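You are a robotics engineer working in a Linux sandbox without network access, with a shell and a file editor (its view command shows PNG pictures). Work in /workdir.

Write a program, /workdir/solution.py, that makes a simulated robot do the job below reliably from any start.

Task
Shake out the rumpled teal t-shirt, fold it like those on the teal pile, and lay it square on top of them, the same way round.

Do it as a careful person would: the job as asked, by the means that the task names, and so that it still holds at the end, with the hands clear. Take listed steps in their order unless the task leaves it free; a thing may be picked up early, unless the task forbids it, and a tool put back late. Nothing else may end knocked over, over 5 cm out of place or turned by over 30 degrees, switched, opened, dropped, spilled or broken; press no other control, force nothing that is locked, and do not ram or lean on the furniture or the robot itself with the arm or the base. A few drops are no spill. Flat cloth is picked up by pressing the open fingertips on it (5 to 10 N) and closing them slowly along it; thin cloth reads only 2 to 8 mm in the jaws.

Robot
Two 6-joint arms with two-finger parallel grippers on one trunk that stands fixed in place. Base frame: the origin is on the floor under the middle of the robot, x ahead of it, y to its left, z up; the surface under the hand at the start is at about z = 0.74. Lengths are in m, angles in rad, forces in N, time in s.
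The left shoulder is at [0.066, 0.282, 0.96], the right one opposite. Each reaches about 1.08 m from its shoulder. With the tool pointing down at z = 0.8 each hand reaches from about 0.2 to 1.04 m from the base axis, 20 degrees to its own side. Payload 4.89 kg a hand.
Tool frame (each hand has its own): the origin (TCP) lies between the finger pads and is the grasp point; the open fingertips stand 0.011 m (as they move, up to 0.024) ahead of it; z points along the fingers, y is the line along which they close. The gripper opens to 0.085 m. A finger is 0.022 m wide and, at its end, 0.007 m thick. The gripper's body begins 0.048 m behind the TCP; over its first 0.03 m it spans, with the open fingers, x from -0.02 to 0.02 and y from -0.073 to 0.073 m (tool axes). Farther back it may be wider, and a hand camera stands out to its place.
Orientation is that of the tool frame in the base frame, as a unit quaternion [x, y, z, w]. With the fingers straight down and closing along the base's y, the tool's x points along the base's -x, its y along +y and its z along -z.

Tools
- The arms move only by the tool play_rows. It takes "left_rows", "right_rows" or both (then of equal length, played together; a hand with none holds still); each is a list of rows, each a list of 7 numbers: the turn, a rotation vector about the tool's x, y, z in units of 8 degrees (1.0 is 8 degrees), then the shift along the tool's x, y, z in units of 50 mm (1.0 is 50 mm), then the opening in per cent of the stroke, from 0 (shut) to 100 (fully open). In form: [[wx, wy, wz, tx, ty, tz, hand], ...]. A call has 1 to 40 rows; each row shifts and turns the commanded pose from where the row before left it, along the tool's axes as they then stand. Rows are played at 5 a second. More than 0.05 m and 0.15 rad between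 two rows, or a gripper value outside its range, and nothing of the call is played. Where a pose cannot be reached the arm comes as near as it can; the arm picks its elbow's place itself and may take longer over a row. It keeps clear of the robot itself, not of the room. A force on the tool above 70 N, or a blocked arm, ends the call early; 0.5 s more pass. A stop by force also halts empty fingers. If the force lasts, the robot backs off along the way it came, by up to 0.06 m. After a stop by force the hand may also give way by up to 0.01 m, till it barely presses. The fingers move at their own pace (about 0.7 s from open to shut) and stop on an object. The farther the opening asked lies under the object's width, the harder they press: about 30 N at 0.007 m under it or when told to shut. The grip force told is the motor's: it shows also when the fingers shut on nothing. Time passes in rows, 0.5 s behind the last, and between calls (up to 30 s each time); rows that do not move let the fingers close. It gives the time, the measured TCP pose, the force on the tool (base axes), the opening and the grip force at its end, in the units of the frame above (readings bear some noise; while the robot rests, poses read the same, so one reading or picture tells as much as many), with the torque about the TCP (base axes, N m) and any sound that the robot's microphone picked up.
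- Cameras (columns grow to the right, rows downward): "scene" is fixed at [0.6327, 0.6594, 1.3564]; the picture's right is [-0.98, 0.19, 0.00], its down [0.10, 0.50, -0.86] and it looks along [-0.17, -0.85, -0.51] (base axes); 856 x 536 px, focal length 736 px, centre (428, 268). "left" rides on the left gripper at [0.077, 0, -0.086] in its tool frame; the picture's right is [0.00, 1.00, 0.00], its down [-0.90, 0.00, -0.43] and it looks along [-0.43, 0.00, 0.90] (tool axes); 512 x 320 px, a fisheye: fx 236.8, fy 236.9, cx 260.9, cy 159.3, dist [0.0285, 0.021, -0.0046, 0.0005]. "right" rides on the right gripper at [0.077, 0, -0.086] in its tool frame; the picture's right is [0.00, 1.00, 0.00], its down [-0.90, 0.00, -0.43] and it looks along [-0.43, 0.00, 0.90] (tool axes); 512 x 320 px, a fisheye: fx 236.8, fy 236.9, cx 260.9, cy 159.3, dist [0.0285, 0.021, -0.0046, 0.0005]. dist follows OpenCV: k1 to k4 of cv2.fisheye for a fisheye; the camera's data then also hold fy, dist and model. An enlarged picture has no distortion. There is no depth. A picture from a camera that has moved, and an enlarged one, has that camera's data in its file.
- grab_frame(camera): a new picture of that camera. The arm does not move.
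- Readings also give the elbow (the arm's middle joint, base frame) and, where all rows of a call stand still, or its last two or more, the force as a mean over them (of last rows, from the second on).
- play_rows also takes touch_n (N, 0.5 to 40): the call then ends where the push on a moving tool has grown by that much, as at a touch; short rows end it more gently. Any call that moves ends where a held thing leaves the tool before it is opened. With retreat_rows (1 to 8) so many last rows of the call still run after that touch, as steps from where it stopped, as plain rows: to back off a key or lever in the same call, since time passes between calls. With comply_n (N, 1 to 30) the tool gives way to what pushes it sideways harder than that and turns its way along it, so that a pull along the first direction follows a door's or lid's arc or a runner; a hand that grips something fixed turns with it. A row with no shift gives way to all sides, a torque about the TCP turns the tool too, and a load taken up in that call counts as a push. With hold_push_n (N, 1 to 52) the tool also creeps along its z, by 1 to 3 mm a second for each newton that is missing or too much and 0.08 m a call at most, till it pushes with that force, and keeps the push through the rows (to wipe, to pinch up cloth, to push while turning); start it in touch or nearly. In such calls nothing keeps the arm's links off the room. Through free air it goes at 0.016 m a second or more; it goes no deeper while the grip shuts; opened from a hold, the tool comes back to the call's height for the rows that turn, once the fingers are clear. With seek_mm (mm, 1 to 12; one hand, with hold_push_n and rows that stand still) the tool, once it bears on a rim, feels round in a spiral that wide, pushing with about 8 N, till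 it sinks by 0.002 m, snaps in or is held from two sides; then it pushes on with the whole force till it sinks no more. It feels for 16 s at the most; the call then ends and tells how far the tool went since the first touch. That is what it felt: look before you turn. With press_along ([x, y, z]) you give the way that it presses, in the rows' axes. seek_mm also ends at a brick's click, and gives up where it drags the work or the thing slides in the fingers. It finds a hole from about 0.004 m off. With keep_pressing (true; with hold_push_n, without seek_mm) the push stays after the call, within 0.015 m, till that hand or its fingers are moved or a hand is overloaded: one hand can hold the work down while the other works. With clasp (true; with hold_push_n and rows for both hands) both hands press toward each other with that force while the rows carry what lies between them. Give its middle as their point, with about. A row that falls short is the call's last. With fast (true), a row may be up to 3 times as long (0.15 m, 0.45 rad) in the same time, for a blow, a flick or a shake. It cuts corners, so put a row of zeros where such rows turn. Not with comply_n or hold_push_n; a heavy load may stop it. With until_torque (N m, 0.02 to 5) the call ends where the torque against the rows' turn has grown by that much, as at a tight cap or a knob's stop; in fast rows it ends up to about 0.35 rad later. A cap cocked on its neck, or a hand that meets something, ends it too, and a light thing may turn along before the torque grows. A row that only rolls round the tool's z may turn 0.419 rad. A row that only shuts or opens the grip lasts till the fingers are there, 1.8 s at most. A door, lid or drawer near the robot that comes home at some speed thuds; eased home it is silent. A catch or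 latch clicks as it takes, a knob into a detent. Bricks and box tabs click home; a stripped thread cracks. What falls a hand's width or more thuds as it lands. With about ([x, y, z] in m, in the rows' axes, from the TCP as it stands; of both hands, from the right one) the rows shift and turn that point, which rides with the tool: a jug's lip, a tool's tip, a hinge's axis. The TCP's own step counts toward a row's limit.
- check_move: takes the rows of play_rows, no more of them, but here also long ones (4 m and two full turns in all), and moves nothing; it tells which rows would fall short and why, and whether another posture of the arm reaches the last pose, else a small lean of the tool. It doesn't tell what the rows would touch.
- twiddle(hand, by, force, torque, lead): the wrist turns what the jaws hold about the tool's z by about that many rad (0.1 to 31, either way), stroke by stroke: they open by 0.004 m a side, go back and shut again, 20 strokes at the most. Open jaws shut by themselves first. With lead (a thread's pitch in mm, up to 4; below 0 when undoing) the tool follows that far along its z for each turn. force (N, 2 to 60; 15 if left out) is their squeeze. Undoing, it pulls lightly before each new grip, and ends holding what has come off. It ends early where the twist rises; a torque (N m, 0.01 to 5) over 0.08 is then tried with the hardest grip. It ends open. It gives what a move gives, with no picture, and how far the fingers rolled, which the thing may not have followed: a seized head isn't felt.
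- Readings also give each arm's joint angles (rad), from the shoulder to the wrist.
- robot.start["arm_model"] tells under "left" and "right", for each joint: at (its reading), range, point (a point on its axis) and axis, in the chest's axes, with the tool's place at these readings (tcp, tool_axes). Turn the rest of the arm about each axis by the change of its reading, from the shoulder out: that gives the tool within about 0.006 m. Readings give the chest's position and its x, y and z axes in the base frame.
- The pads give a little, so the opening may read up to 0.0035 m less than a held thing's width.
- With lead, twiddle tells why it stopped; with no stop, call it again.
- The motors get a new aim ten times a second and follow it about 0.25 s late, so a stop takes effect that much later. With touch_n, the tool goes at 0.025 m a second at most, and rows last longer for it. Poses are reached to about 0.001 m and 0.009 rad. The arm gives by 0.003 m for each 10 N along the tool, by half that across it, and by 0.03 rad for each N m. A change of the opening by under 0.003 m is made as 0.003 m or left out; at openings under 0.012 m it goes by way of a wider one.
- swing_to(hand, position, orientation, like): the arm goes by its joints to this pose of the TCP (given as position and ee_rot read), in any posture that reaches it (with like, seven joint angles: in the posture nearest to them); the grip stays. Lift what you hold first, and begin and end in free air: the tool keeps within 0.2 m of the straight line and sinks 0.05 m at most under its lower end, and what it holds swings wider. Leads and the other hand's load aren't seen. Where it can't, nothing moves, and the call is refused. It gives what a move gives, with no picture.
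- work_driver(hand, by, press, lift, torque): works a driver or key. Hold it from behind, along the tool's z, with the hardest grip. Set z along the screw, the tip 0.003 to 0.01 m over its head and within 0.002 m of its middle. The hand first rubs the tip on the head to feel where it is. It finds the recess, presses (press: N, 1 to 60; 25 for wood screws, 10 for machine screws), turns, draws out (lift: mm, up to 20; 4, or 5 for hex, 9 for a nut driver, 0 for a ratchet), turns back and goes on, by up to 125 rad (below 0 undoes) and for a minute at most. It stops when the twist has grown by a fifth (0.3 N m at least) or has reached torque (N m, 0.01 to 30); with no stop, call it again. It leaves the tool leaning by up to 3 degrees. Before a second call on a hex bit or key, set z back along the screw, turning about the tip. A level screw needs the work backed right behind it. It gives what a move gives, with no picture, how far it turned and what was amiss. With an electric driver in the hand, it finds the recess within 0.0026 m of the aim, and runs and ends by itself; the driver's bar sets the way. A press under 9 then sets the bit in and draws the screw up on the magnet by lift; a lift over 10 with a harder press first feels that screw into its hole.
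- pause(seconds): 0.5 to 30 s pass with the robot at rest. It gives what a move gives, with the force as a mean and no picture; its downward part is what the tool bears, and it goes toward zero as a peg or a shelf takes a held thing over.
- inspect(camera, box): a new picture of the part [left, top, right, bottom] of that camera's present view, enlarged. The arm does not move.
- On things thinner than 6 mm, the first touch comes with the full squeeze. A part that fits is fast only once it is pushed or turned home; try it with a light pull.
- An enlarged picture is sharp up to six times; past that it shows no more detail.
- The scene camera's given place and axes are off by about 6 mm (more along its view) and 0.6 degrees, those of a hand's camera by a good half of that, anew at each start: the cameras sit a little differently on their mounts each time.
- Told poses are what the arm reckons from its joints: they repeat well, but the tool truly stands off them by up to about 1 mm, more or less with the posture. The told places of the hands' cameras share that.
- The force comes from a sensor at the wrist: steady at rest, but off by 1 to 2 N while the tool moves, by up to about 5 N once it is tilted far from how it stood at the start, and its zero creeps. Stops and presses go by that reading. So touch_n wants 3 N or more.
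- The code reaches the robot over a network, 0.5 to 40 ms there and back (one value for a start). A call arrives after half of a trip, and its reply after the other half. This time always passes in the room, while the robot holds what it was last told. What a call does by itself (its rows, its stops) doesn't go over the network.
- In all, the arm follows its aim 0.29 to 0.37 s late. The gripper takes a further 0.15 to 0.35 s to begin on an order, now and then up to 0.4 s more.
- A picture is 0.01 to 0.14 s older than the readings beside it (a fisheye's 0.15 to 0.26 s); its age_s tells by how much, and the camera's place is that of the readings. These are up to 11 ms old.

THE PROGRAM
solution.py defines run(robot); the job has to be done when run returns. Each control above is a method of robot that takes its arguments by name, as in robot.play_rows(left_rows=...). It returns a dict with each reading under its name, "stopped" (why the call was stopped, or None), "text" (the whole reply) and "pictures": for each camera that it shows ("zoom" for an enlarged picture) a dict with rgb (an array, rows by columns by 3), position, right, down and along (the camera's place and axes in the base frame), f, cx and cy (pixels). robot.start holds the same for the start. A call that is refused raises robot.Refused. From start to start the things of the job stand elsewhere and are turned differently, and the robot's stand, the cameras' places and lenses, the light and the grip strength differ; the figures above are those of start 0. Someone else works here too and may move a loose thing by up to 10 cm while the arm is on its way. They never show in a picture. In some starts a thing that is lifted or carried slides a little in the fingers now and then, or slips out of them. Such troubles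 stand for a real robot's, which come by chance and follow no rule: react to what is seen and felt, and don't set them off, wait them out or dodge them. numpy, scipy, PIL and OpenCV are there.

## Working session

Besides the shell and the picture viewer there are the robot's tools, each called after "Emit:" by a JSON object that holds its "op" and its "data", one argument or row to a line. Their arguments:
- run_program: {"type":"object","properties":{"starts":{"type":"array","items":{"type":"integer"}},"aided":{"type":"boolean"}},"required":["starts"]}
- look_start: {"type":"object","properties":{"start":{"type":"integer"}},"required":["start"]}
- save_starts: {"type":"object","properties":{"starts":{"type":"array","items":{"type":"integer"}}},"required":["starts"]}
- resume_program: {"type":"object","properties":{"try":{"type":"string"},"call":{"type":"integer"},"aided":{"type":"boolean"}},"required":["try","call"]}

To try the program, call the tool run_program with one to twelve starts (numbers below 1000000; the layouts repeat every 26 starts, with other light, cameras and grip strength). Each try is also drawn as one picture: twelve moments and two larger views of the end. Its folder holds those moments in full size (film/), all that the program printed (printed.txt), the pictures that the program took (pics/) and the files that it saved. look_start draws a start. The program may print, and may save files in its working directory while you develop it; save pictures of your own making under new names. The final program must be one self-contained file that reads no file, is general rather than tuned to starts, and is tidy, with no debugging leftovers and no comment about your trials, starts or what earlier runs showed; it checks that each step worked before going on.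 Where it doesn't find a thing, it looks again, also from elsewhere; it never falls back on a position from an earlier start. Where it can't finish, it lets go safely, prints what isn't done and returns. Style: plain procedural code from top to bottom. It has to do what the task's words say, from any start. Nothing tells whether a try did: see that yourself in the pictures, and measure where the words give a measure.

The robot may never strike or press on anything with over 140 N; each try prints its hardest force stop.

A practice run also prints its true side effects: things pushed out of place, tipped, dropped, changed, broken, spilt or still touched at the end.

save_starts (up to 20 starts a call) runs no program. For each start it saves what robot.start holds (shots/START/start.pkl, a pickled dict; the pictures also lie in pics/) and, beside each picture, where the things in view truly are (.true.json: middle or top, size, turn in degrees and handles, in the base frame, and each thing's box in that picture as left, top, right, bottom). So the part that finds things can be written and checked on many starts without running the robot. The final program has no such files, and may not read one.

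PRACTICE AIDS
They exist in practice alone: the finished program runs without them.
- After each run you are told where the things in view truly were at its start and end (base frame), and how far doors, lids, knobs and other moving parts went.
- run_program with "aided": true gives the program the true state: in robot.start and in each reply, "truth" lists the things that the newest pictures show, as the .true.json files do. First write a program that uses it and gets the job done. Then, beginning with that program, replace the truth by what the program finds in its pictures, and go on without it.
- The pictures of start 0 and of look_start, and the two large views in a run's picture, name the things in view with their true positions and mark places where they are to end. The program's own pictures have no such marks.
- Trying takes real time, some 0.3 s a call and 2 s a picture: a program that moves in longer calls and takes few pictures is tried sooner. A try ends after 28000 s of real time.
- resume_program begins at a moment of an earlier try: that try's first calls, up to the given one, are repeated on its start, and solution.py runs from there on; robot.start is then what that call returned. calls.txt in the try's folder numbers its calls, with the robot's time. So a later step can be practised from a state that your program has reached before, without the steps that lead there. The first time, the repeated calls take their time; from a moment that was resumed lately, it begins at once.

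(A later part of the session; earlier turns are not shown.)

```bash
cd /workdir; cat src/e4.py src/e7.py; cat tmp/mock.py
```

```text
def study(m,vs,folded=()):
    f,q,hit=fit(m,pattern(folded))
    far=1 if turn(f[2])[0,0]>0 else -1
    o=dict(f=f,far=far,neck=share(q,hit,-.16,.16,-1,.1),all=float(hit.mean()),print=print_seen(vs,m))
    for s in (1,-1): o[s]=dict(shoulder=share(q,hit,s*.08,s*.22,-1,.08),sleeve=share(q,hit,s*.14,s*.4,.07,.29),seam=share(q,hit,s*.14,s*.25,.3,.65),hem=share(q,hit,s*.02,s*.22,.65,1))
    say('study',str({k:({a:round(b,2) for a,b in v.items()} if isinstance(v,dict) else np.round(v,4).tolist()) for k,v in o.items()})); return o
def ends_of(m,f,u0,v0,u1,v1):
    a,b=place(f,[(u0,v0),(u1,v1)]); d=unit(b-a)
    return edge_point(m,a,d),edge_point(m,b,-d,0.08)
def run(robot):
    begin(robot)
    move('survey',{h:([0.5,0.25*SIDE[h],1.3],aim(0,-10),100) for h in HANDS},fast=True)
    vs=views(); survey(vs); W['near']=max(W['near'],W['pile'][0][0]-0.07); W['far']=W['near']+0.7; say(W)
    m=shirt_mask(vs); c=outline(blobs(merged(vs)&(m>0),0.003)[0]); mid=spot(np.argwhere(m).mean(0))
    k=np.argmax(np.linalg.norm(c-mid,axis=1)-0.3*(c[:,0]-mid[0])); h='left' if c[k,1]>W['mid']-0.05 else 'right'
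    if not pinch({h:(c[k],inward(m,c[k]))},bite=0.05,margin=0.01): return
    for i in range(4):
        tip,d,size=hang_and_trail(h,i>0); h=OTHER[h]
        if not pinch({h:(tip,d)}): say('missed'); return
        if size>0.66: break
    lay_away(min(size-0.05,0.74),0.48)
    for i in range(5):
        m,vs=look()
        if m is None: return
        o=study(m,vs); f=o['f']; s=o['far']
        level=abs(np.cos(f[2]))>0.9
        if level and o['print']>0.0015 and o['neck']>0.6 and o[s]['seam']>0.5 and o[s]['hem']>0.3: break
        s=max((1,-1),key=lambda s:o[s]['seam']+0.3*o[s]['shoulder']+0.3*level*(s==o['far']))
        c=outline(m); corner=place(f,(s*BODY,LONG)); near=c[np.linalg.norm(c-corner,axis=1)<0.16]
        if not len(near): say('no corner'); return
        b=near[np.argmax(near@turn(f[2])@[s*0.6,0.8])]
        b=b+0.025*inward(m,b); a=place(f,(s*0.19,0.052)); d=unit(b-a)
        a,b=edge_point(m,a,d,0.1),edge_point(m,b,-d)
        if a is None or b is None: say('no ends'); return
        span=pinch_pair(a,b)
        if not span: say('missed'); return
        lay_toward(span,0.57,W['near']+0.05,True)
    else: return
    span=pinch_pair(*ends_of(m,f,s*0.153,0.035,s*0.153,LONG))
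    if not span: return
    lay_toward(span,0.52,W['near']+0.03,False)
    m,vs=look(); o=study(m,vs,(-1,)); o2=study(m,vs,(1,))
    if o2['all']>o['all']: o=o2
    f=o['f']; s=o['far']
    a,b=ends_of(m,f,s*0.33,0.14,s*0.205,LONG)
    if a is None or b is None: say('no sleeve'); return
    l,r=(a,b) if a[1]>b[1] else (b,a); d=np.array([0,1.0])
    got=pinch({'left':(l,-d),'right':(r,d)})
    if not got: return
    def over(k,like,**kw):
        o={}
        for h,p in got.items():
            u,v=local(f,p); arm=abs(u)-HALF
            o[h]=at(place(f,(s*(HALF+arm-k*(2*arm-0.015)),v)),TOP+0.036+(1-abs(2*k-1))*arm*0.8)
        return both(o,like,**kw)
    move('fold',over(0.25,10,n=3),over(0.5,20,n=3),over(0.75,30,n=3),over(1,35,n=3))
    snap('scene')
    let_go({h:np.array([0,SIDE[h]]) for h in HANDS})
    m,vs=look(); o=study(m,vs,(1,-1)); f=o['f']
    if np.linalg.norm(place(f,(0,0))-place(o2['f'],(0,0)))>0.3: say('flipped')
    down=turn(f[2])[:,1]; e=edge_point(m,place(f,(0,LONG)),-down); h='left' if W['mid']>0.05 else 'right'
    got=pinch({h:(e,-down)})
    if not got: return
    p=got[h]; line=place(f,(0,DEEP)); arm=(p-line)@down
    def hem(k,z):
        q=at(p-down*k*(2*arm-0.01),TOP+z); return {h:(q,air_pose(h,q,yaw=np.degrees(np.arctan2(down[1],down[0]))%180-90),0),'step':0.035}
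    move('hem',hem(0.45,0.2),hem(0.6,0.2),hem(1,0.045))
    snap('scene')
    let_go({h:-down},wipe=0.01)
    m,vs=look()
    e=edge_point(m,place(f,(0,DEEP)),-down)
    got=pinch({'right':(e,-down)},bite=0.04)
    if not got: return
    lo,hi=W['pile']; y=(lo[1]+hi[1])/2; yaw=90*np.sign(-down[1]); h='right'
    def carry(x,z,like,**kw):
        p=np.array([x,y,z]); return dict({h:(p,aim(0,pitch_for({h:p},like,yaw),yaw),0)},**kw)
    p=at(got[h]-down*0.1,1.2)
    move('hang',{h:(p,air_pose(h,p),0),'step':0.04,'left':([0.45,W['mid']+0.6,1.25],aim(),100)})
    snap('scene')
    x0=W['near']+0.48; x1=W['near']+0.064+0.03
    move('carry',carry(x0,1.2,50,step=0.04))
    snap('scene')
    move('lay',carry((x0+x1)/2,0.99,45,step=0.035),carry(x1+0.03,0.84,40,step=0.035),carry(x1,0.81,40,n=2))
    snap('scene')
    R=pose(h)[1]; p=pose(h)[0]
    move('open',{h:(None,None,40),'n':4},{h:(p-R.apply([0,0,0.08]),None,40),'n':3})
    move('look',{h:look_pose(h,y)},fast=True)
    views(['right']); snap('scene')
def release(away,wide=30,run=0.03):
    def leg(out,up,g,**kw): return dict({h:(pose(h)[0]+at(d*out,up),None,g) for h,d in away.items()},**kw)
    move('open',leg(0,0,wide/2),leg(0,0.002,wide),leg(0.3*run,0.004,wide),leg(run,0.01,wide,n=2),leg(run+0.02,0.08,wide,n=2))
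def far_fold():
    vs=views(); m=shirt_mask(vs)
    o=max((study(m,vs,(s,)) for s in (1,-1)),key=lambda o:o['all']); f=o['f']; s=o['far']
    across,down=s*turn(f[2])[:,0],turn(f[2])[:,1]
    cuff=edge_point(m,place(f,(s*0.33,0.14)),down); v=local(f,edge_point(m,place(f,(s*0.18,LONG)),-down))[1]
    hem=edge_point(m,place(f,(s*BODY,v-0.016)),-across)
    a,b=('left','right') if cuff[1]>hem[1] else ('right','left')
    got=pinch({a:(cuff,down),b:(hem,-across)},bite=0.024,yaws={b:90*SIDE[b]})
    yaws={h:yaw_of(pose(h)[1]) for h in HANDS}; shift=np.array([0.08,0.05])
    move('pull',{h:(pose(h)[0]+at(shift,0.01),None,0) for h in HANDS}|{'n':4})
    def over(k,**kw):
        o={}
        for h,p in got.items():
            u,v=local(f,p); arm=abs(u)-HALF
            o[h]=at(shift+place(f,(s*(HALF+arm-k*(2*arm-(0.025 if h==a else 0))),v)),TOP+0.034+(1-abs(2*k-1))*arm*0.85)
        return reach_to(o,yaws,{h:pointing(0,k*(30 if h==a else 50)) for h in HANDS},**kw)
    move('fold',over(0.25,n=3),over(0.5,n=3),over(0.75,n=3),over(1,n=3))
    snap('scene')
    release({a:-across,b:-across})
    return f+np.r_[shift,0]
def side_ends(m,f,v):
    across=turn(f[2])[:,0]
    return sorted((edge_point(m,place(f,(s*HALF,v)),-s*across) for s in (1,-1)),key=lambda p:p[0])
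def collar_over(f):
    vs=views(); m=shirt_mask(vs); f=study(m,vs,(1,-1))['f']; across,down=turn(f[2]).T
    ends=side_ends(m,f,0.08); d=unit(ends[1]-ends[0]); ends=[edge_point(m,p+k*0.02*d-0.05*down,down) for p,k in zip(ends,(1,-1))]
    plans=[]
    for near in HANDS:
        spots={near:(ends[0],down),OTHER[near]:(ends[1],down)}; kw=dict(yaws={h:0 for h in HANDS})
        R=pinch_poses(spots,**kw)
        if R is None: continue
        e=reach_to({h:at(p+down*0.69,TOP+0.045) for h,(p,k) in spots.items()},{h:yaw_of(R[h]) for h in R},{h:pointing(-90*SIDE[h],25) for h in HANDS})
        if e: plans.append((max(radius(h,p) for h in HANDS for p in (spots[h][0],e[h][0])),spots,kw))
    _,spots,kw=min(plans,key=lambda p:p[0])
    got=pinch(spots,bite=0.032,**kw)
    yaws={h:yaw_of(pose(h)[1]) for h in HANDS}; back=np.degrees(np.arctan2(-down[1],-down[0]))
    def over(k,z,**kw):
        return reach_to({h:at(p+down*k*(2*(DEEP-local(f,p)[1])+0.02),TOP+z)+at(0.002*unit(p-got[OTHER[h]]),0) for h,p in got.items()},yaws,{h:pointing(back,45*k) for h in HANDS},step=0.04,**kw)
    move('over',over(0.12,0.1),over(0.3,0.16),over(0.5,0.18),over(0.75,0.14),over(1,0.045))
    snap('scene')
    release({h:down for h in HANDS})
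    return f
def carry(f):
    m,vs=look(); snap('scene'); across,down=turn(f[2]).T
    v=local(f,edge_point(m,place(f,(0,DEEP)),down))[1]
    ends=side_ends(m,f,v+DEEP-0.11)
    way=np.sign(down[1]); near='left' if way>0 else 'right'; d=unit(ends[1]-ends[0])
    got=pinch({near:(ends[0],d),OTHER[near]:(ends[1],-d)},bite=0.03,yaws={h:90*way for h in HANDS})
    span=np.linalg.norm(got['left']-got['right'])+0.008; c=(got['left']+got['right'])/2; a0=np.arctan2(*(got['left']-got['right'])[::-1])
    yaw0={h:yaw_of(pose(h)[1]) for h in HANDS}
    def bar(c,z,a,tilt,**kw):
        return reach_to({h:at(c+SIDE[h]*span/2*np.array([np.cos(a),np.sin(a)]),z) for h in HANDS},{h:yaw0[h]+np.degrees(a-a0) for h in HANDS},{h:pointing(np.degrees(a)-90,tilt) for h in HANDS},**kw)
    top=TOP+0.3; up=c-down*0.05; start=np.array([0.5,0.0]); a1=np.pi/2
    move('lift',bar(c,TOP+0.15,a0,-10,step=0.05),bar(up,top,a0,-20,step=0.05),*[bar(up+(start-up)*k,top,a0+(a1-a0)*k,-20,step=0.05) for k in (0.25,0.5,0.75,1)])
    snap('scene')
    move('lay',bar(start+[0.12,0],TOP+0.16,a1,-20,step=0.04),bar(start+[0.27,0],TOP+0.09,a1,-10,step=0.04),bar(start+[0.27,0],TOP+0.045,a1,0,n=3))
    snap('scene')
    release({h:np.array([0,SIDE[h]]) for h in HANDS},wide=40)
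def run(robot):
    begin(robot)
    W.update({'pile':(np.array([0.3625,-0.7425]),np.array([0.715,-0.445])),'near':0.2975,'left':0.4075,'right':-0.445,'mid':-0.019,'far':0.9975})
    f=np.array([0.4811,0.3176,3.2131])
    f=collar_over(f)
    carry(f)
    look(); snap('scene')
import sys,os,pickle
src=open('/workdir/solution.py').read(); os.makedirs('/tmp/mock',exist_ok=True); os.chdir('/tmp/mock')
exec(src)
class Mock:
    class Refused(Exception): pass
    def __init__(s):
        s.p={h:np.array([0.55,0.3*SIDE[h],1.08]) for h in HANDS}; s.R={h:aim() for h in HANDS}; s.g={h:100 for h in HANDS}; s.t=0; s.start=s.reply(); s.bad=[]
    def reply(s):
        r=dict(clock=round(s.t,1),stopped=None,text='clock',pictures={'scene':0,'left':0,'right':0})
        for h in HANDS: r.update({h+'_position':s.p[h].tolist(),h+'_ee_rot':s.R[h].as_quat().tolist(),h+'_width':max(0.004,s.g[h]*0.00085),h+'_grasp_force':0,h+'_wrist_force':[0,0,0]})
        return r
    def play_rows(s,fast=False,**kw):
        n=max(len(kw.get(h+'_rows',[])) for h in HANDS)
        for i in range(n):
            for h in HANDS:
                if h+'_rows' not in kw: continue
                row=np.array(kw[h+'_rows'][i]); k=3 if fast else 1
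                assert np.linalg.norm(row[3:6])*0.05<=0.05*k+1e-9 and np.linalg.norm(row[:3])*np.radians(8)<=0.15*k+1e-9 and 0<=row[6]<=100,row
                s.p[h]=s.p[h]+s.R[h].apply(row[3:6]*0.05); s.R[h]=s.R[h]*Rot.from_rotvec(row[:3]*np.radians(8)); s.g[h]=row[6]
                _,d,q=joints(h,s.p[h],s.R[h])
                body=s.p[h]+s.R[h].apply([[0,0,-0.06],[0,0,-0.3],[0.04,0,-0.086]])
                if d>0.817 or d<0.17 or q<0.2 or body[:,0].max()>W.get('far',9)-0.12: s.bad.append((S['n']+1,h[0],np.round(s.p[h],2).tolist(),round(d,3),round(q,2)))
            g=gap(*[skeleton(h,s.p[h],s.R[h]) for h in HANDS])
            if g<0.125: s.bad.append((S['n']+1,'gap',round(g,3)))
        s.t+=0.2*n+0.5; return s.reply()
    def grab_frame(s,camera): return s.reply()
    def pause(s,seconds): s.t+=seconds; return s.reply()
def scene(E,mid,poly,printed):
    teal=np.zeros(GX.shape,np.uint8); cv2.fillPoly(teal,[np.int32([cell(p)[::-1] for p in poly])],1)
    y=mid-0.565; teal[(GX>E+0.064)&(GX<E+0.43)&(np.abs(GY-y)<0.145)]=1
    rgb=np.ones(GX.shape+(3,),np.float32); rgb[GX<E]=0.4; rgb[GY>mid+0.42]=(0.7,0.5,0.3); rgb[teal>0]=(0.2,0.4,0.35)
    spots=[(E+0.25,y)]+([np.mean(poly,0)] if printed else [])
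    for c in spots:
        k=np.hypot(GX-c[0],GY-c[1])<0.035; rgb[k]=(0.9,0.6,0.4); teal[k]=0
    return [(teal>0,teal==0,rgb,np.ones(GX.shape,bool))]*2
def trial(E,mid,side,script):
    S.clear(); W.clear(); it=iter(script(E,mid,side))
    globals()['views']=lambda *a,**k:scene(E,mid,*next(it))
    globals()['dump']=lambda *a,**k:None
    if os.path.exists('log.txt'): os.remove('log.txt')
    m=Mock(); run(m); print(E,mid,side,'t',round(m.t),'calls',S['n'],'left',len(list(it)),m.bad[:6])
def script(E,mid,side):
    c=np.array([E+0.25,mid]); a=side*np.pi/2
    def lying(x,folded=(),ang=None):
        ang=(0 if side>0 else np.pi) if ang is None else ang
        f=np.r_[0.0,0,ang]; f[:2]=np.array([x,mid])-place(f,(0,0.33)); return f
    yield c+[[-.1,-.1],[.1,-.1],[.12,.1],[-.13,.12]],False
    x=max(E+0.17,0.5); yield np.array([[x,mid-0.15],[x+0.1,mid+0.1],[x,mid+0.3],[x-0.1,mid+0.1]]),False
    x1=min(max(E+0.02,0.36)+0.54,E+0.56,0.98)
    P=pattern(); A=np.array([0.228,0.66])*[-side,1]; C=np.array([0.365,0.161])*[side,1]
    d=(A-C)*side; f=np.r_[0,0,np.pi/2-np.arctan2(d[1],d[0])]; f[:2]=np.array([x1,mid])-place(f,(A+C)/2)
    q=place(f,resample(P,0.01)[0]); yield q[q[:,0]<x1+0.01],False
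    f=lying(max(E-0.1,0.3)+0.21); yield place(f,P),False
    yield place(f,P),True
    f=lying(max(E+0.02,0.3)+0.143); yield place(f,pattern((-side,))),False
    yield place(f,pattern((1,-1))),False
    yield place(f,np.minimum(pattern((1,-1)),[1,DEEP])),False
    yield c+[[-.1,-.1],[.1,-.1],[.12,.1],[-.13,.12]],False
if __name__=='__main__':
    for E,mid in [(0.44,0.12),(0.44,-0.17),(0.54,0.03),(0.49,0.19),(0.29,-0.02),(0.19,0.17)]:
        for side in (1,-1): trial(E,mid,side,script)
```

```bash
cd /workdir; cat src/e5.py src/e6.py src/e8.py; cat tmp/sheet.py tmp/pics.py tmp/ov.py; ls runs/016_start6 runs/016_start6/pics runs/009_start13 shots | head -150
```

```text
def release(away,wide=30,run=0.03):
    def leg(out,up,g,**kw): return dict({h:(pose(h)[0]+at(d*out,up),None,g) for h,d in away.items()},**kw)
    move('open',leg(0,0,wide/2),leg(0,0.002,wide),leg(0.3*run,0.004,wide),leg(run,0.01,wide,n=2),leg(run+0.02,0.08,wide,n=2))
def far_fold():
    vs=views(); m=shirt_mask(vs)
    o=max((study(m,vs,(s,)) for s in (1,-1)),key=lambda o:o['all']); f=o['f']; s=o['far']
    across,down=s*turn(f[2])[:,0],turn(f[2])[:,1]
    cuff=edge_point(m,place(f,(s*0.33,0.14)),down); v=local(f,edge_point(m,place(f,(s*0.18,LONG)),-down))[1]
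    hem=edge_point(m,place(f,(s*BODY,v-0.016)),-across)
    a,b=('left','right') if cuff[1]>hem[1] else ('right','left')
    got=pinch({a:(cuff,down),b:(hem,-across)},bite=0.024,yaws={b:90*SIDE[b]})
    yaws={h:yaw_of(pose(h)[1]) for h in HANDS}
    def over(k,**kw):
        o={}
        for h,p in got.items():
            u,v=local(f,p); arm=abs(u)-HALF
            o[h]=at(place(f,(s*(HALF+arm-k*(2*arm+0.008)),v)),TOP+0.034+(1-abs(2*k-1))*arm*0.85)
        return reach_to(o,yaws,{h:pointing(0,k*(30 if h==a else 50)) for h in HANDS},**kw)
    move('fold',over(0.25,n=3),over(0.5,n=3),over(0.75,n=3),over(1,n=3))
    snap('scene')
    release({a:-across,b:-across})
    return f
def side_ends(m,f,v):
    across=turn(f[2])[:,0]
    return sorted((edge_point(m,place(f,(s*HALF,v)),-s*across) for s in (1,-1)),key=lambda p:p[0])
def hem_fold(f):
    m,vs=look(); snap('scene'); across,down=turn(f[2]).T
    v=local(f,edge_point(m,place(f,(0,LONG)),-down))[1]
    ends=side_ends(m,f,v-0.03); d=unit(ends[1]-ends[0]); ends=[p+0.012*down for p in ends]
    plans=[]
    for near in HANDS:
        spots={near:(ends[0],d),OTHER[near]:(ends[1],-d)}; kw=dict(yaws={h:90*SIDE[h] for h in HANDS},lean=20)
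        R=pinch_poses(spots,**kw)
        if R is None: continue
        e=reach_to({h:at(p+0.02*k-down*2*(v-0.018-DEEP),TOP+0.045) for h,(p,k) in spots.items()},{h:yaw_of(R[h]) for h in R},{h:pointing(-90*SIDE[h],25) for h in HANDS})
        if e: plans.append((max(radius(h,p) for h in HANDS for p in (spots[h][0],e[h][0])),spots,kw))
    _,spots,kw=min(plans,key=lambda p:p[0])
    got=pinch(spots,bite=0.03,**kw)
    yaws={h:yaw_of(pose(h)[1]) for h in HANDS}
    def over(k,z,**kw):
        return reach_to({h:at(p-down*k*(2*(local(f,p)[1]-DEEP)),TOP+z)+at(0.004*unit(p-got[OTHER[h]]),0) for h,p in got.items()},yaws,{h:pointing(-90*SIDE[h],25) for h in HANDS},step=0.04,**kw)
    move('hem',over(0.15,0.12),over(0.45,0.2),over(0.65,0.19),over(1,0.045))
    snap('scene')
    release({h:-down for h in HANDS})
def flip(f,shift):
    m,vs=look(); snap('scene'); across,down=turn(f[2]).T
    v=local(f,edge_point(m,place(f,(0,DEEP)),-down))[1]
    ends=side_ends(m,f,v-0.03); ends=[p+0.014*down for p in ends]
    way=np.sign(-down[1]); near='right' if way>0 else 'left'; d=unit(ends[1]-ends[0])
    got=pinch({near:(ends[0],d),OTHER[near]:(ends[1],-d)},bite=0.03,yaws={h:-90*way for h in HANDS})
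    span=np.linalg.norm(got['left']-got['right'])+0.006; c=(got['left']+got['right'])/2; a0=np.arctan2(*(got['left']-got['right'])[::-1])
    yaw0={h:yaw_of(pose(h)[1]) for h in HANDS}
    def bar(c,z,a,tilt,**kw):
        return reach_to({h:at(c+SIDE[h]*span/2*np.array([np.cos(a),np.sin(a)]),z) for h in HANDS},{h:yaw0[h]+np.degrees(a-a0) for h in HANDS},{h:pointing(-20*SIDE[h],tilt) for h in HANDS},**kw)
    lo,hi=W['pile']; y=(lo[1]+hi[1])/2+shift; x=lo[0]+0.025; top=TOP+0.45; up=c-down*0.2; start=np.array([x+0.40,y]); a1=np.pi/2
    move('flip',bar(c-down*0.03,TOP+0.15,a0,15,step=0.06),bar(up,top,a0,30,step=0.07),*[bar(up+(start-up)*k,top,a0+(a1-a0)*k,40,step=0.09) for k in (0.33,0.67,1)],fast=True)
    snap('scene')
    move('lay',bar(start-[0.19,0],TOP+0.25,a1,35,step=0.05),bar(np.array([x+0.04,y]),TOP+0.11,a1,25,step=0.05),bar(np.array([x,y]),TOP+0.075,a1,20,n=2),fast=True)
    snap('scene')
    release({h:np.array([0,SIDE[h]]) for h in HANDS},wide=40)
    return x,y
def run(robot):
    begin(robot)
    W.update({'pile':(np.array([0.3625,-0.7425]),np.array([0.715,-0.445])),'near':0.2975,'left':0.4075,'right':-0.445,'mid':-0.019,'far':0.9975})
    f=far_fold()
    hem_fold(f)
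    x,y=flip(f,0.15)
    h='right'
    move('look',{h:look_pose(h,y),'left':look_pose('left')},fast=True); views(); snap('scene')
    got=pinch({h:(np.array([x+0.16,y-0.143]),np.array([0,1.0]))},bite=0.035,margin=0.02,floor=TOP+0.039)
    p=pose(h)[0]
    move('slide',{h:(p+[0,-0.02,0.012],None,0),'step':0.015},{h:(p+[0,-0.165,0.012],None,0),'step':0.025},{h:(p+[0,-0.175,0.008],None,0)})
    snap('scene')
    release({h:np.array([0,-1.0])},wide=40)
    move('look',{h:look_pose(h,y-0.15)},fast=True); views([h]); snap('scene')
def run(robot):
    begin(robot); W.update(near=0.44,far=1.14,mid=0.13,left=0.55,pile=(np.array([0.3625,-0.7425]),np.array([0.715,-0.445])))
    def tell():
        snap('scene'); r=robot.grab_frame(camera='right')
        for t in (r.get('truth') or []):
            if 'neck' not in t and 'shirt' in t['name']: say('   ',t)
    home=np.array([0.698,-0.431,0]); f=push_pile(home,-0.31)
    move('look',{'right':look_pose('right',f[1])},fast=True); views(['right']); tell()
    g=turn_pile(f,np.array([0.63,-0.29,np.pi/2]))
    move('look',{'left':look_pose('left'),'right':look_pose('right',f[1])},fast=True); views(); tell()
    turn_pile(g,f)
    move('look',{'left':look_pose('left'),'right':look_pose('right',f[1])},fast=True); views(['right']); tell()
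    push_pile(f,home[1])
    move('look',{'right':look_pose('right',home[1])},fast=True); views(['right']); tell()
def run(robot):
    begin(robot)
    W.update({'pile':(np.array([0.3625,-0.7425]),np.array([0.715,-0.445])),'near':0.2975,'left':0.4075,'right':-0.445,'mid':-0.019,'far':0.9975})
    vs=views(); m=shirt_mask(vs)
    o=max((study(m,vs,(s,)) for s in (1,-1)),key=lambda o:o['all']); f=o['f']; s=o['far']
    across,down=s*turn(f[2])[:,0],turn(f[2])[:,1]
    a=edge_point(m,place(f,(s*0.143,0.03)),down)+0.018*down; b=edge_point(m,place(f,(s*0.143,LONG)),-down)-0.016*down
    got=pinch({'left':(a,across),'right':(b,across)},bite=0.02,margin=0.02,yaws={'left':-90,'right':90})
    move('up',{h:(pose(h)[0]+[0,0,0.2],None,0) for h in HANDS})
    tighten(0.03)
    snap('scene'); snap('right'); snap('left')
import pickle,sys,glob,os
exec(open('src/lib0.py').read()); exec(open('src/see.py').read())
SH=float(os.environ.get("SH",0))
def tile(f,scale=0.8,marks=True):
    d=pickle.load(open(f,'rb')); S['r']=d['r']; w=d['W']
    if 'mid' not in w: return None
    acc=0;n=0
    for h,p in d['pics'].items():
        img,ok=top_view(p,h); c=np.exp(-((GY-p['position'][1])/0.2)**2*0.5)+1e-6; wt=ok*c**3; acc=acc+img*wt[...,None]; n=n+wt
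    im=np.uint8(acc/(n[...,None]+1e-30)).copy()
    im=np.uint8(np.clip(255*(im/np.percentile(im[im>0],90)*0.9)**0.75,0,255))
    if d['T'] and marks:
        for k,q in enumerate(d['T']['own_corners']+[d['T']['neck']]):
            cv2.circle(im,cell(q)[::-1],4,[(255,0,0),(255,120,0),(0,0,255),(0,160,255),(255,0,255)][k],-1 if q[2]<0.78 else 1)
    i0,j0=cell((w['near']-0.1,w["mid"]-0.5-SH)); im=im[max(i0,0):i0+320,max(j0,0):j0+400][::-1,::-1]
    o=np.zeros((320,400,3),np.uint8); o[-im.shape[0]:,-im.shape[1]:]=im
    o=cv2.resize(o,None,fx=scale,fy=scale,interpolation=cv2.INTER_AREA); cv2.putText(o,f.split('/')[-2][9:]+':'+f.split('/')[-1][:3],(2,14),0,0.5,(255,0,0),1)
    return o
if __name__=='__main__':
    run=sys.argv[1]; sl=eval('np.s_['+sys.argv[2]+']'); scale=float(sys.argv[3]); rows=[]
    for d in sorted(glob.glob(f'runs/{run}_start*')):
        if len(sys.argv)>4 and d.split('start')[1] not in sys.argv[4:]: continue
        rows.append([t for t in (tile(f,scale) for f in sorted(glob.glob(d+'/*_look.pkl'))[sl]) if t is not None])
    n=max(map(len,rows)); z=[t for r in rows for t in r][0]*0
    cv2.imwrite('tmp/m1.png',np.vstack([np.hstack(r+[z]*(n-len(r))) for r in rows])[:,:,::-1])
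import sys,cv2,numpy as np,glob
sc=float(sys.argv[1]); c=int(sys.argv[2]); ts=[]
for a in sys.argv[3:]:
    run,st,*ns=a.split(':')
    for n in ns:
        for f in sorted(glob.glob(f'runs/{run}_start{st}/pics/{int(n):03d}_*.png')):
            im=cv2.imread(f); im=cv2.resize(im,(int(856*sc),int(536*sc)),interpolation=cv2.INTER_AREA); cv2.putText(im,f'{st}:{n}',(3,16),0,0.6,(0,0,255),2); ts.append(im)
ts+=[ts[0]*0]*(-len(ts)%c)
cv2.imwrite('tmp/m2.png',np.vstack([np.hstack(ts[i:i+c]) for i in range(0,len(ts),c)]))
import pickle,sys,glob,os
for n in ('lib0','see','fit'): exec(open(f'src/{n}.py').read())
exec(open('tmp/sheet.py').read().split("if __name__")[0].split("exec(open('src/see.py').read())")[1])
def load(fn):
    d=pickle.load(open(fn,'rb')); S['r']=d['r']; W.clear(); W.update(d['W']); vs=[]
    for h,p in d['pics'].items():
        img,ok=top_view(p,h); vs.append((*classify(img,ok),ok))
    return d,vs
def px(p,k):
    i0,j0=cell((W['near']-0.1,W['mid']-0.5)); i0=max(i0,0)
    return int(round((399.5-((p[1]-Y0)/RES-j0))*k)),int(round((319.5-((p[0]-X0)/RES-i0))*k))
if __name__=='__main__':
    k=float(sys.argv[1]); ts=[]
    for a in sys.argv[2:]:
        run,st,n,*fo=a.split(':'); fn=f'runs/{run}_start{st}/{int(n):03d}_look.pkl'
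        im=tile(fn,k); d,vs=load(fn); m=shirt_mask(vs); f,q,hit=fit(m,pattern([int(x) for x in fo]))
        for p in outline(m)[::2]: cv2.circle(im,px(p,k),0,(0,0,255),-1)
        for w,g in zip(place(f,q),hit): cv2.circle(im,px(w,k),1,(255,int(255*g),0),-1)
        if d['T']: print(a,np.round(local(f,np.array(d['T']['own_corners']+[d['T']['neck']])[:,:2]),3).tolist())
        ts.append(im)
    c=2 if k>1 else 3
    ts+=[ts[0]*0]*(-len(ts)%c)
    cv2.imwrite('tmp/m1.png',np.vstack([np.hstack(ts[i:i+c]) for i in range(0,len(ts),c)])[:,:,::-1])
runs/009_start13:
003_look.pkl
008_look.pkl
014_look.pkl
022_look.pkl
036_look.pkl
050_look.pkl
063_look.pkl
071_look.pkl
079_look.pkl
090_look.pkl
calls.txt
film
film.png
log.txt
pics
printed.txt
solution.py

runs/016_start6:
005_look.pkl
021_look.pkl
036_look.pkl
042_look.pkl
calls.txt
film
film.png
log.txt
pics
printed.txt
solution.py

runs/016_start6/pics:
000_left.json
000_left.png
000_right.json
000_right.png
000_scene.json
000_scene.png
006_right.json
006_right.png
007_scene.json
007_scene.png
008_right.json
008_right.png
025_left.json
025_left.png
026_right.json
026_right.png
027_scene.json
027_scene.png
028_right.json
028_right.png
045_right.json
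045_right.png
046_scene.json
046_scene.png
047_right.json
047_right.png
053_right.json
053_right.png
054_scene.json
054_scene.png
055_right.json
055_right.png

shots:
0
1
10
11
12
13
14
15
16
17
18
19
2
20
21
22
23
24
25
3
4
5
6
7
8
9
```

View /workdir/start0/pics/000_scene.png

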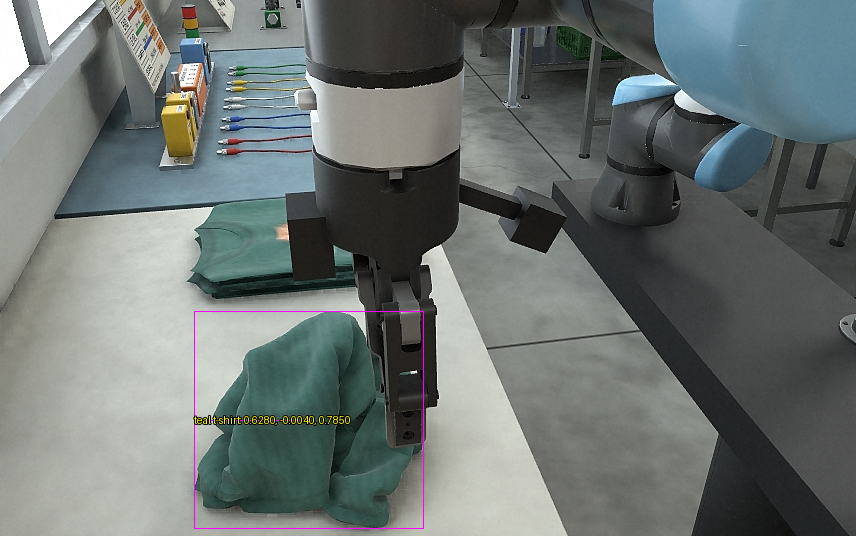

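```bash
cd /workdir; python3 tmp/sheet.py 009 0:7 0.7; ls runs/008_start*/*.pkl | wc -l; nproc; free -g | head -2
```

```text
29
2
               total        used        free      shared  buff/cache   available
Mem:               3           0           3           0           0           3
```

View /workdir/tmp/m1.png

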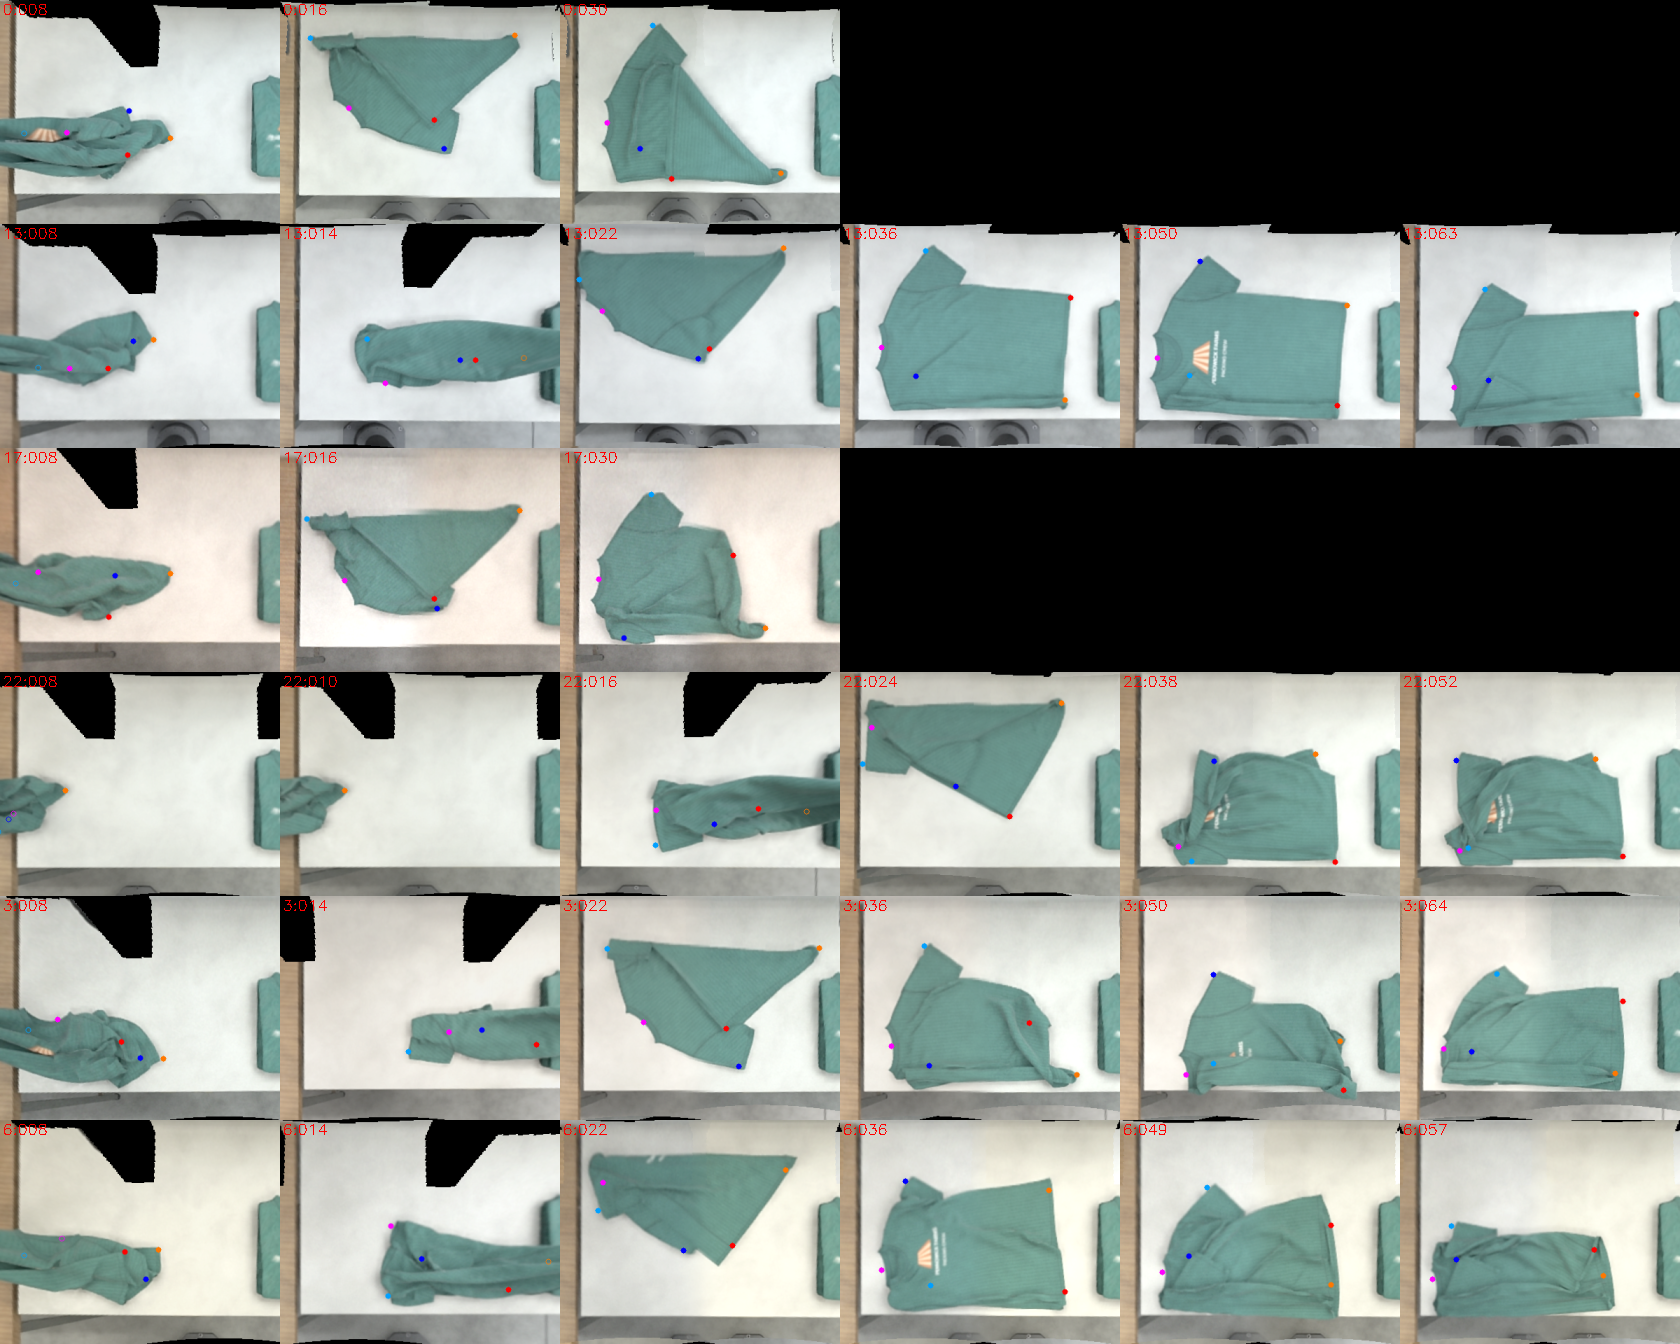

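```bash
cd /workdir; for r in 005 006 007 008 009; do for d in runs/${r}_start*; do echo $d $(ls $d | grep look | cut -c1-3 | tr '\n' ' '); done; done; python3 tmp/sheet.py 008 0:7 0.6; cp tmp/m1.png tmp/a.png;  python3 tmp/sheet.py 007 0:7 0.6; python3 -c "
import cv2,numpy as np
a,b=cv2.imread('tmp/a.png'),cv2.imread('tmp/m1.png'); h=max(a.shape[0],b.shape[0])
cv2.imwrite('tmp/m1.png',np.hstack([np.pad(x,((0,h-x.shape[0]),(0,0),(0,0))) for x in (a,b)]))"
```

```text
runs/005_start10
runs/005_start12
runs/005_start14
runs/005_start6
runs/006_start1 loo
runs/006_start10 loo
runs/006_start13 loo
runs/006_start14 loo
runs/006_start17 loo
runs/006_start19 loo
runs/006_start20 loo
runs/006_start22 loo
runs/006_start25 loo
runs/006_start3 loo
runs/006_start6 loo
runs/006_start9 loo
runs/007_start13 003 008 014 024 034
runs/007_start17 003 008 018 028
runs/007_start22 003 008 010 016 026 036
runs/007_start3 003 008 014 024 034
runs/007_start6 003 008 018 028
runs/007_start9 003 008 014 024 034
runs/008_start0 003 008 010 016 024 035
runs/008_start13 003 008 014 022
runs/008_start17 003 008 016 027
runs/008_start22 003 008 010 016 024
runs/008_start3 003 008 014 022 033 044
runs/008_start6 003 008 016 027
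runs/009_start0 003 008 016 030
runs/009_start13 003 008 014 022 036 050 063 071 079 090
runs/009_start17 003 008 016 030
runs/009_start22 003 008 010 016 024 038 052 066 080
runs/009_start3 003 008 014 022 036 050 064 078
runs/009_start6 003 008 014 022 036 049 057 065 076
```

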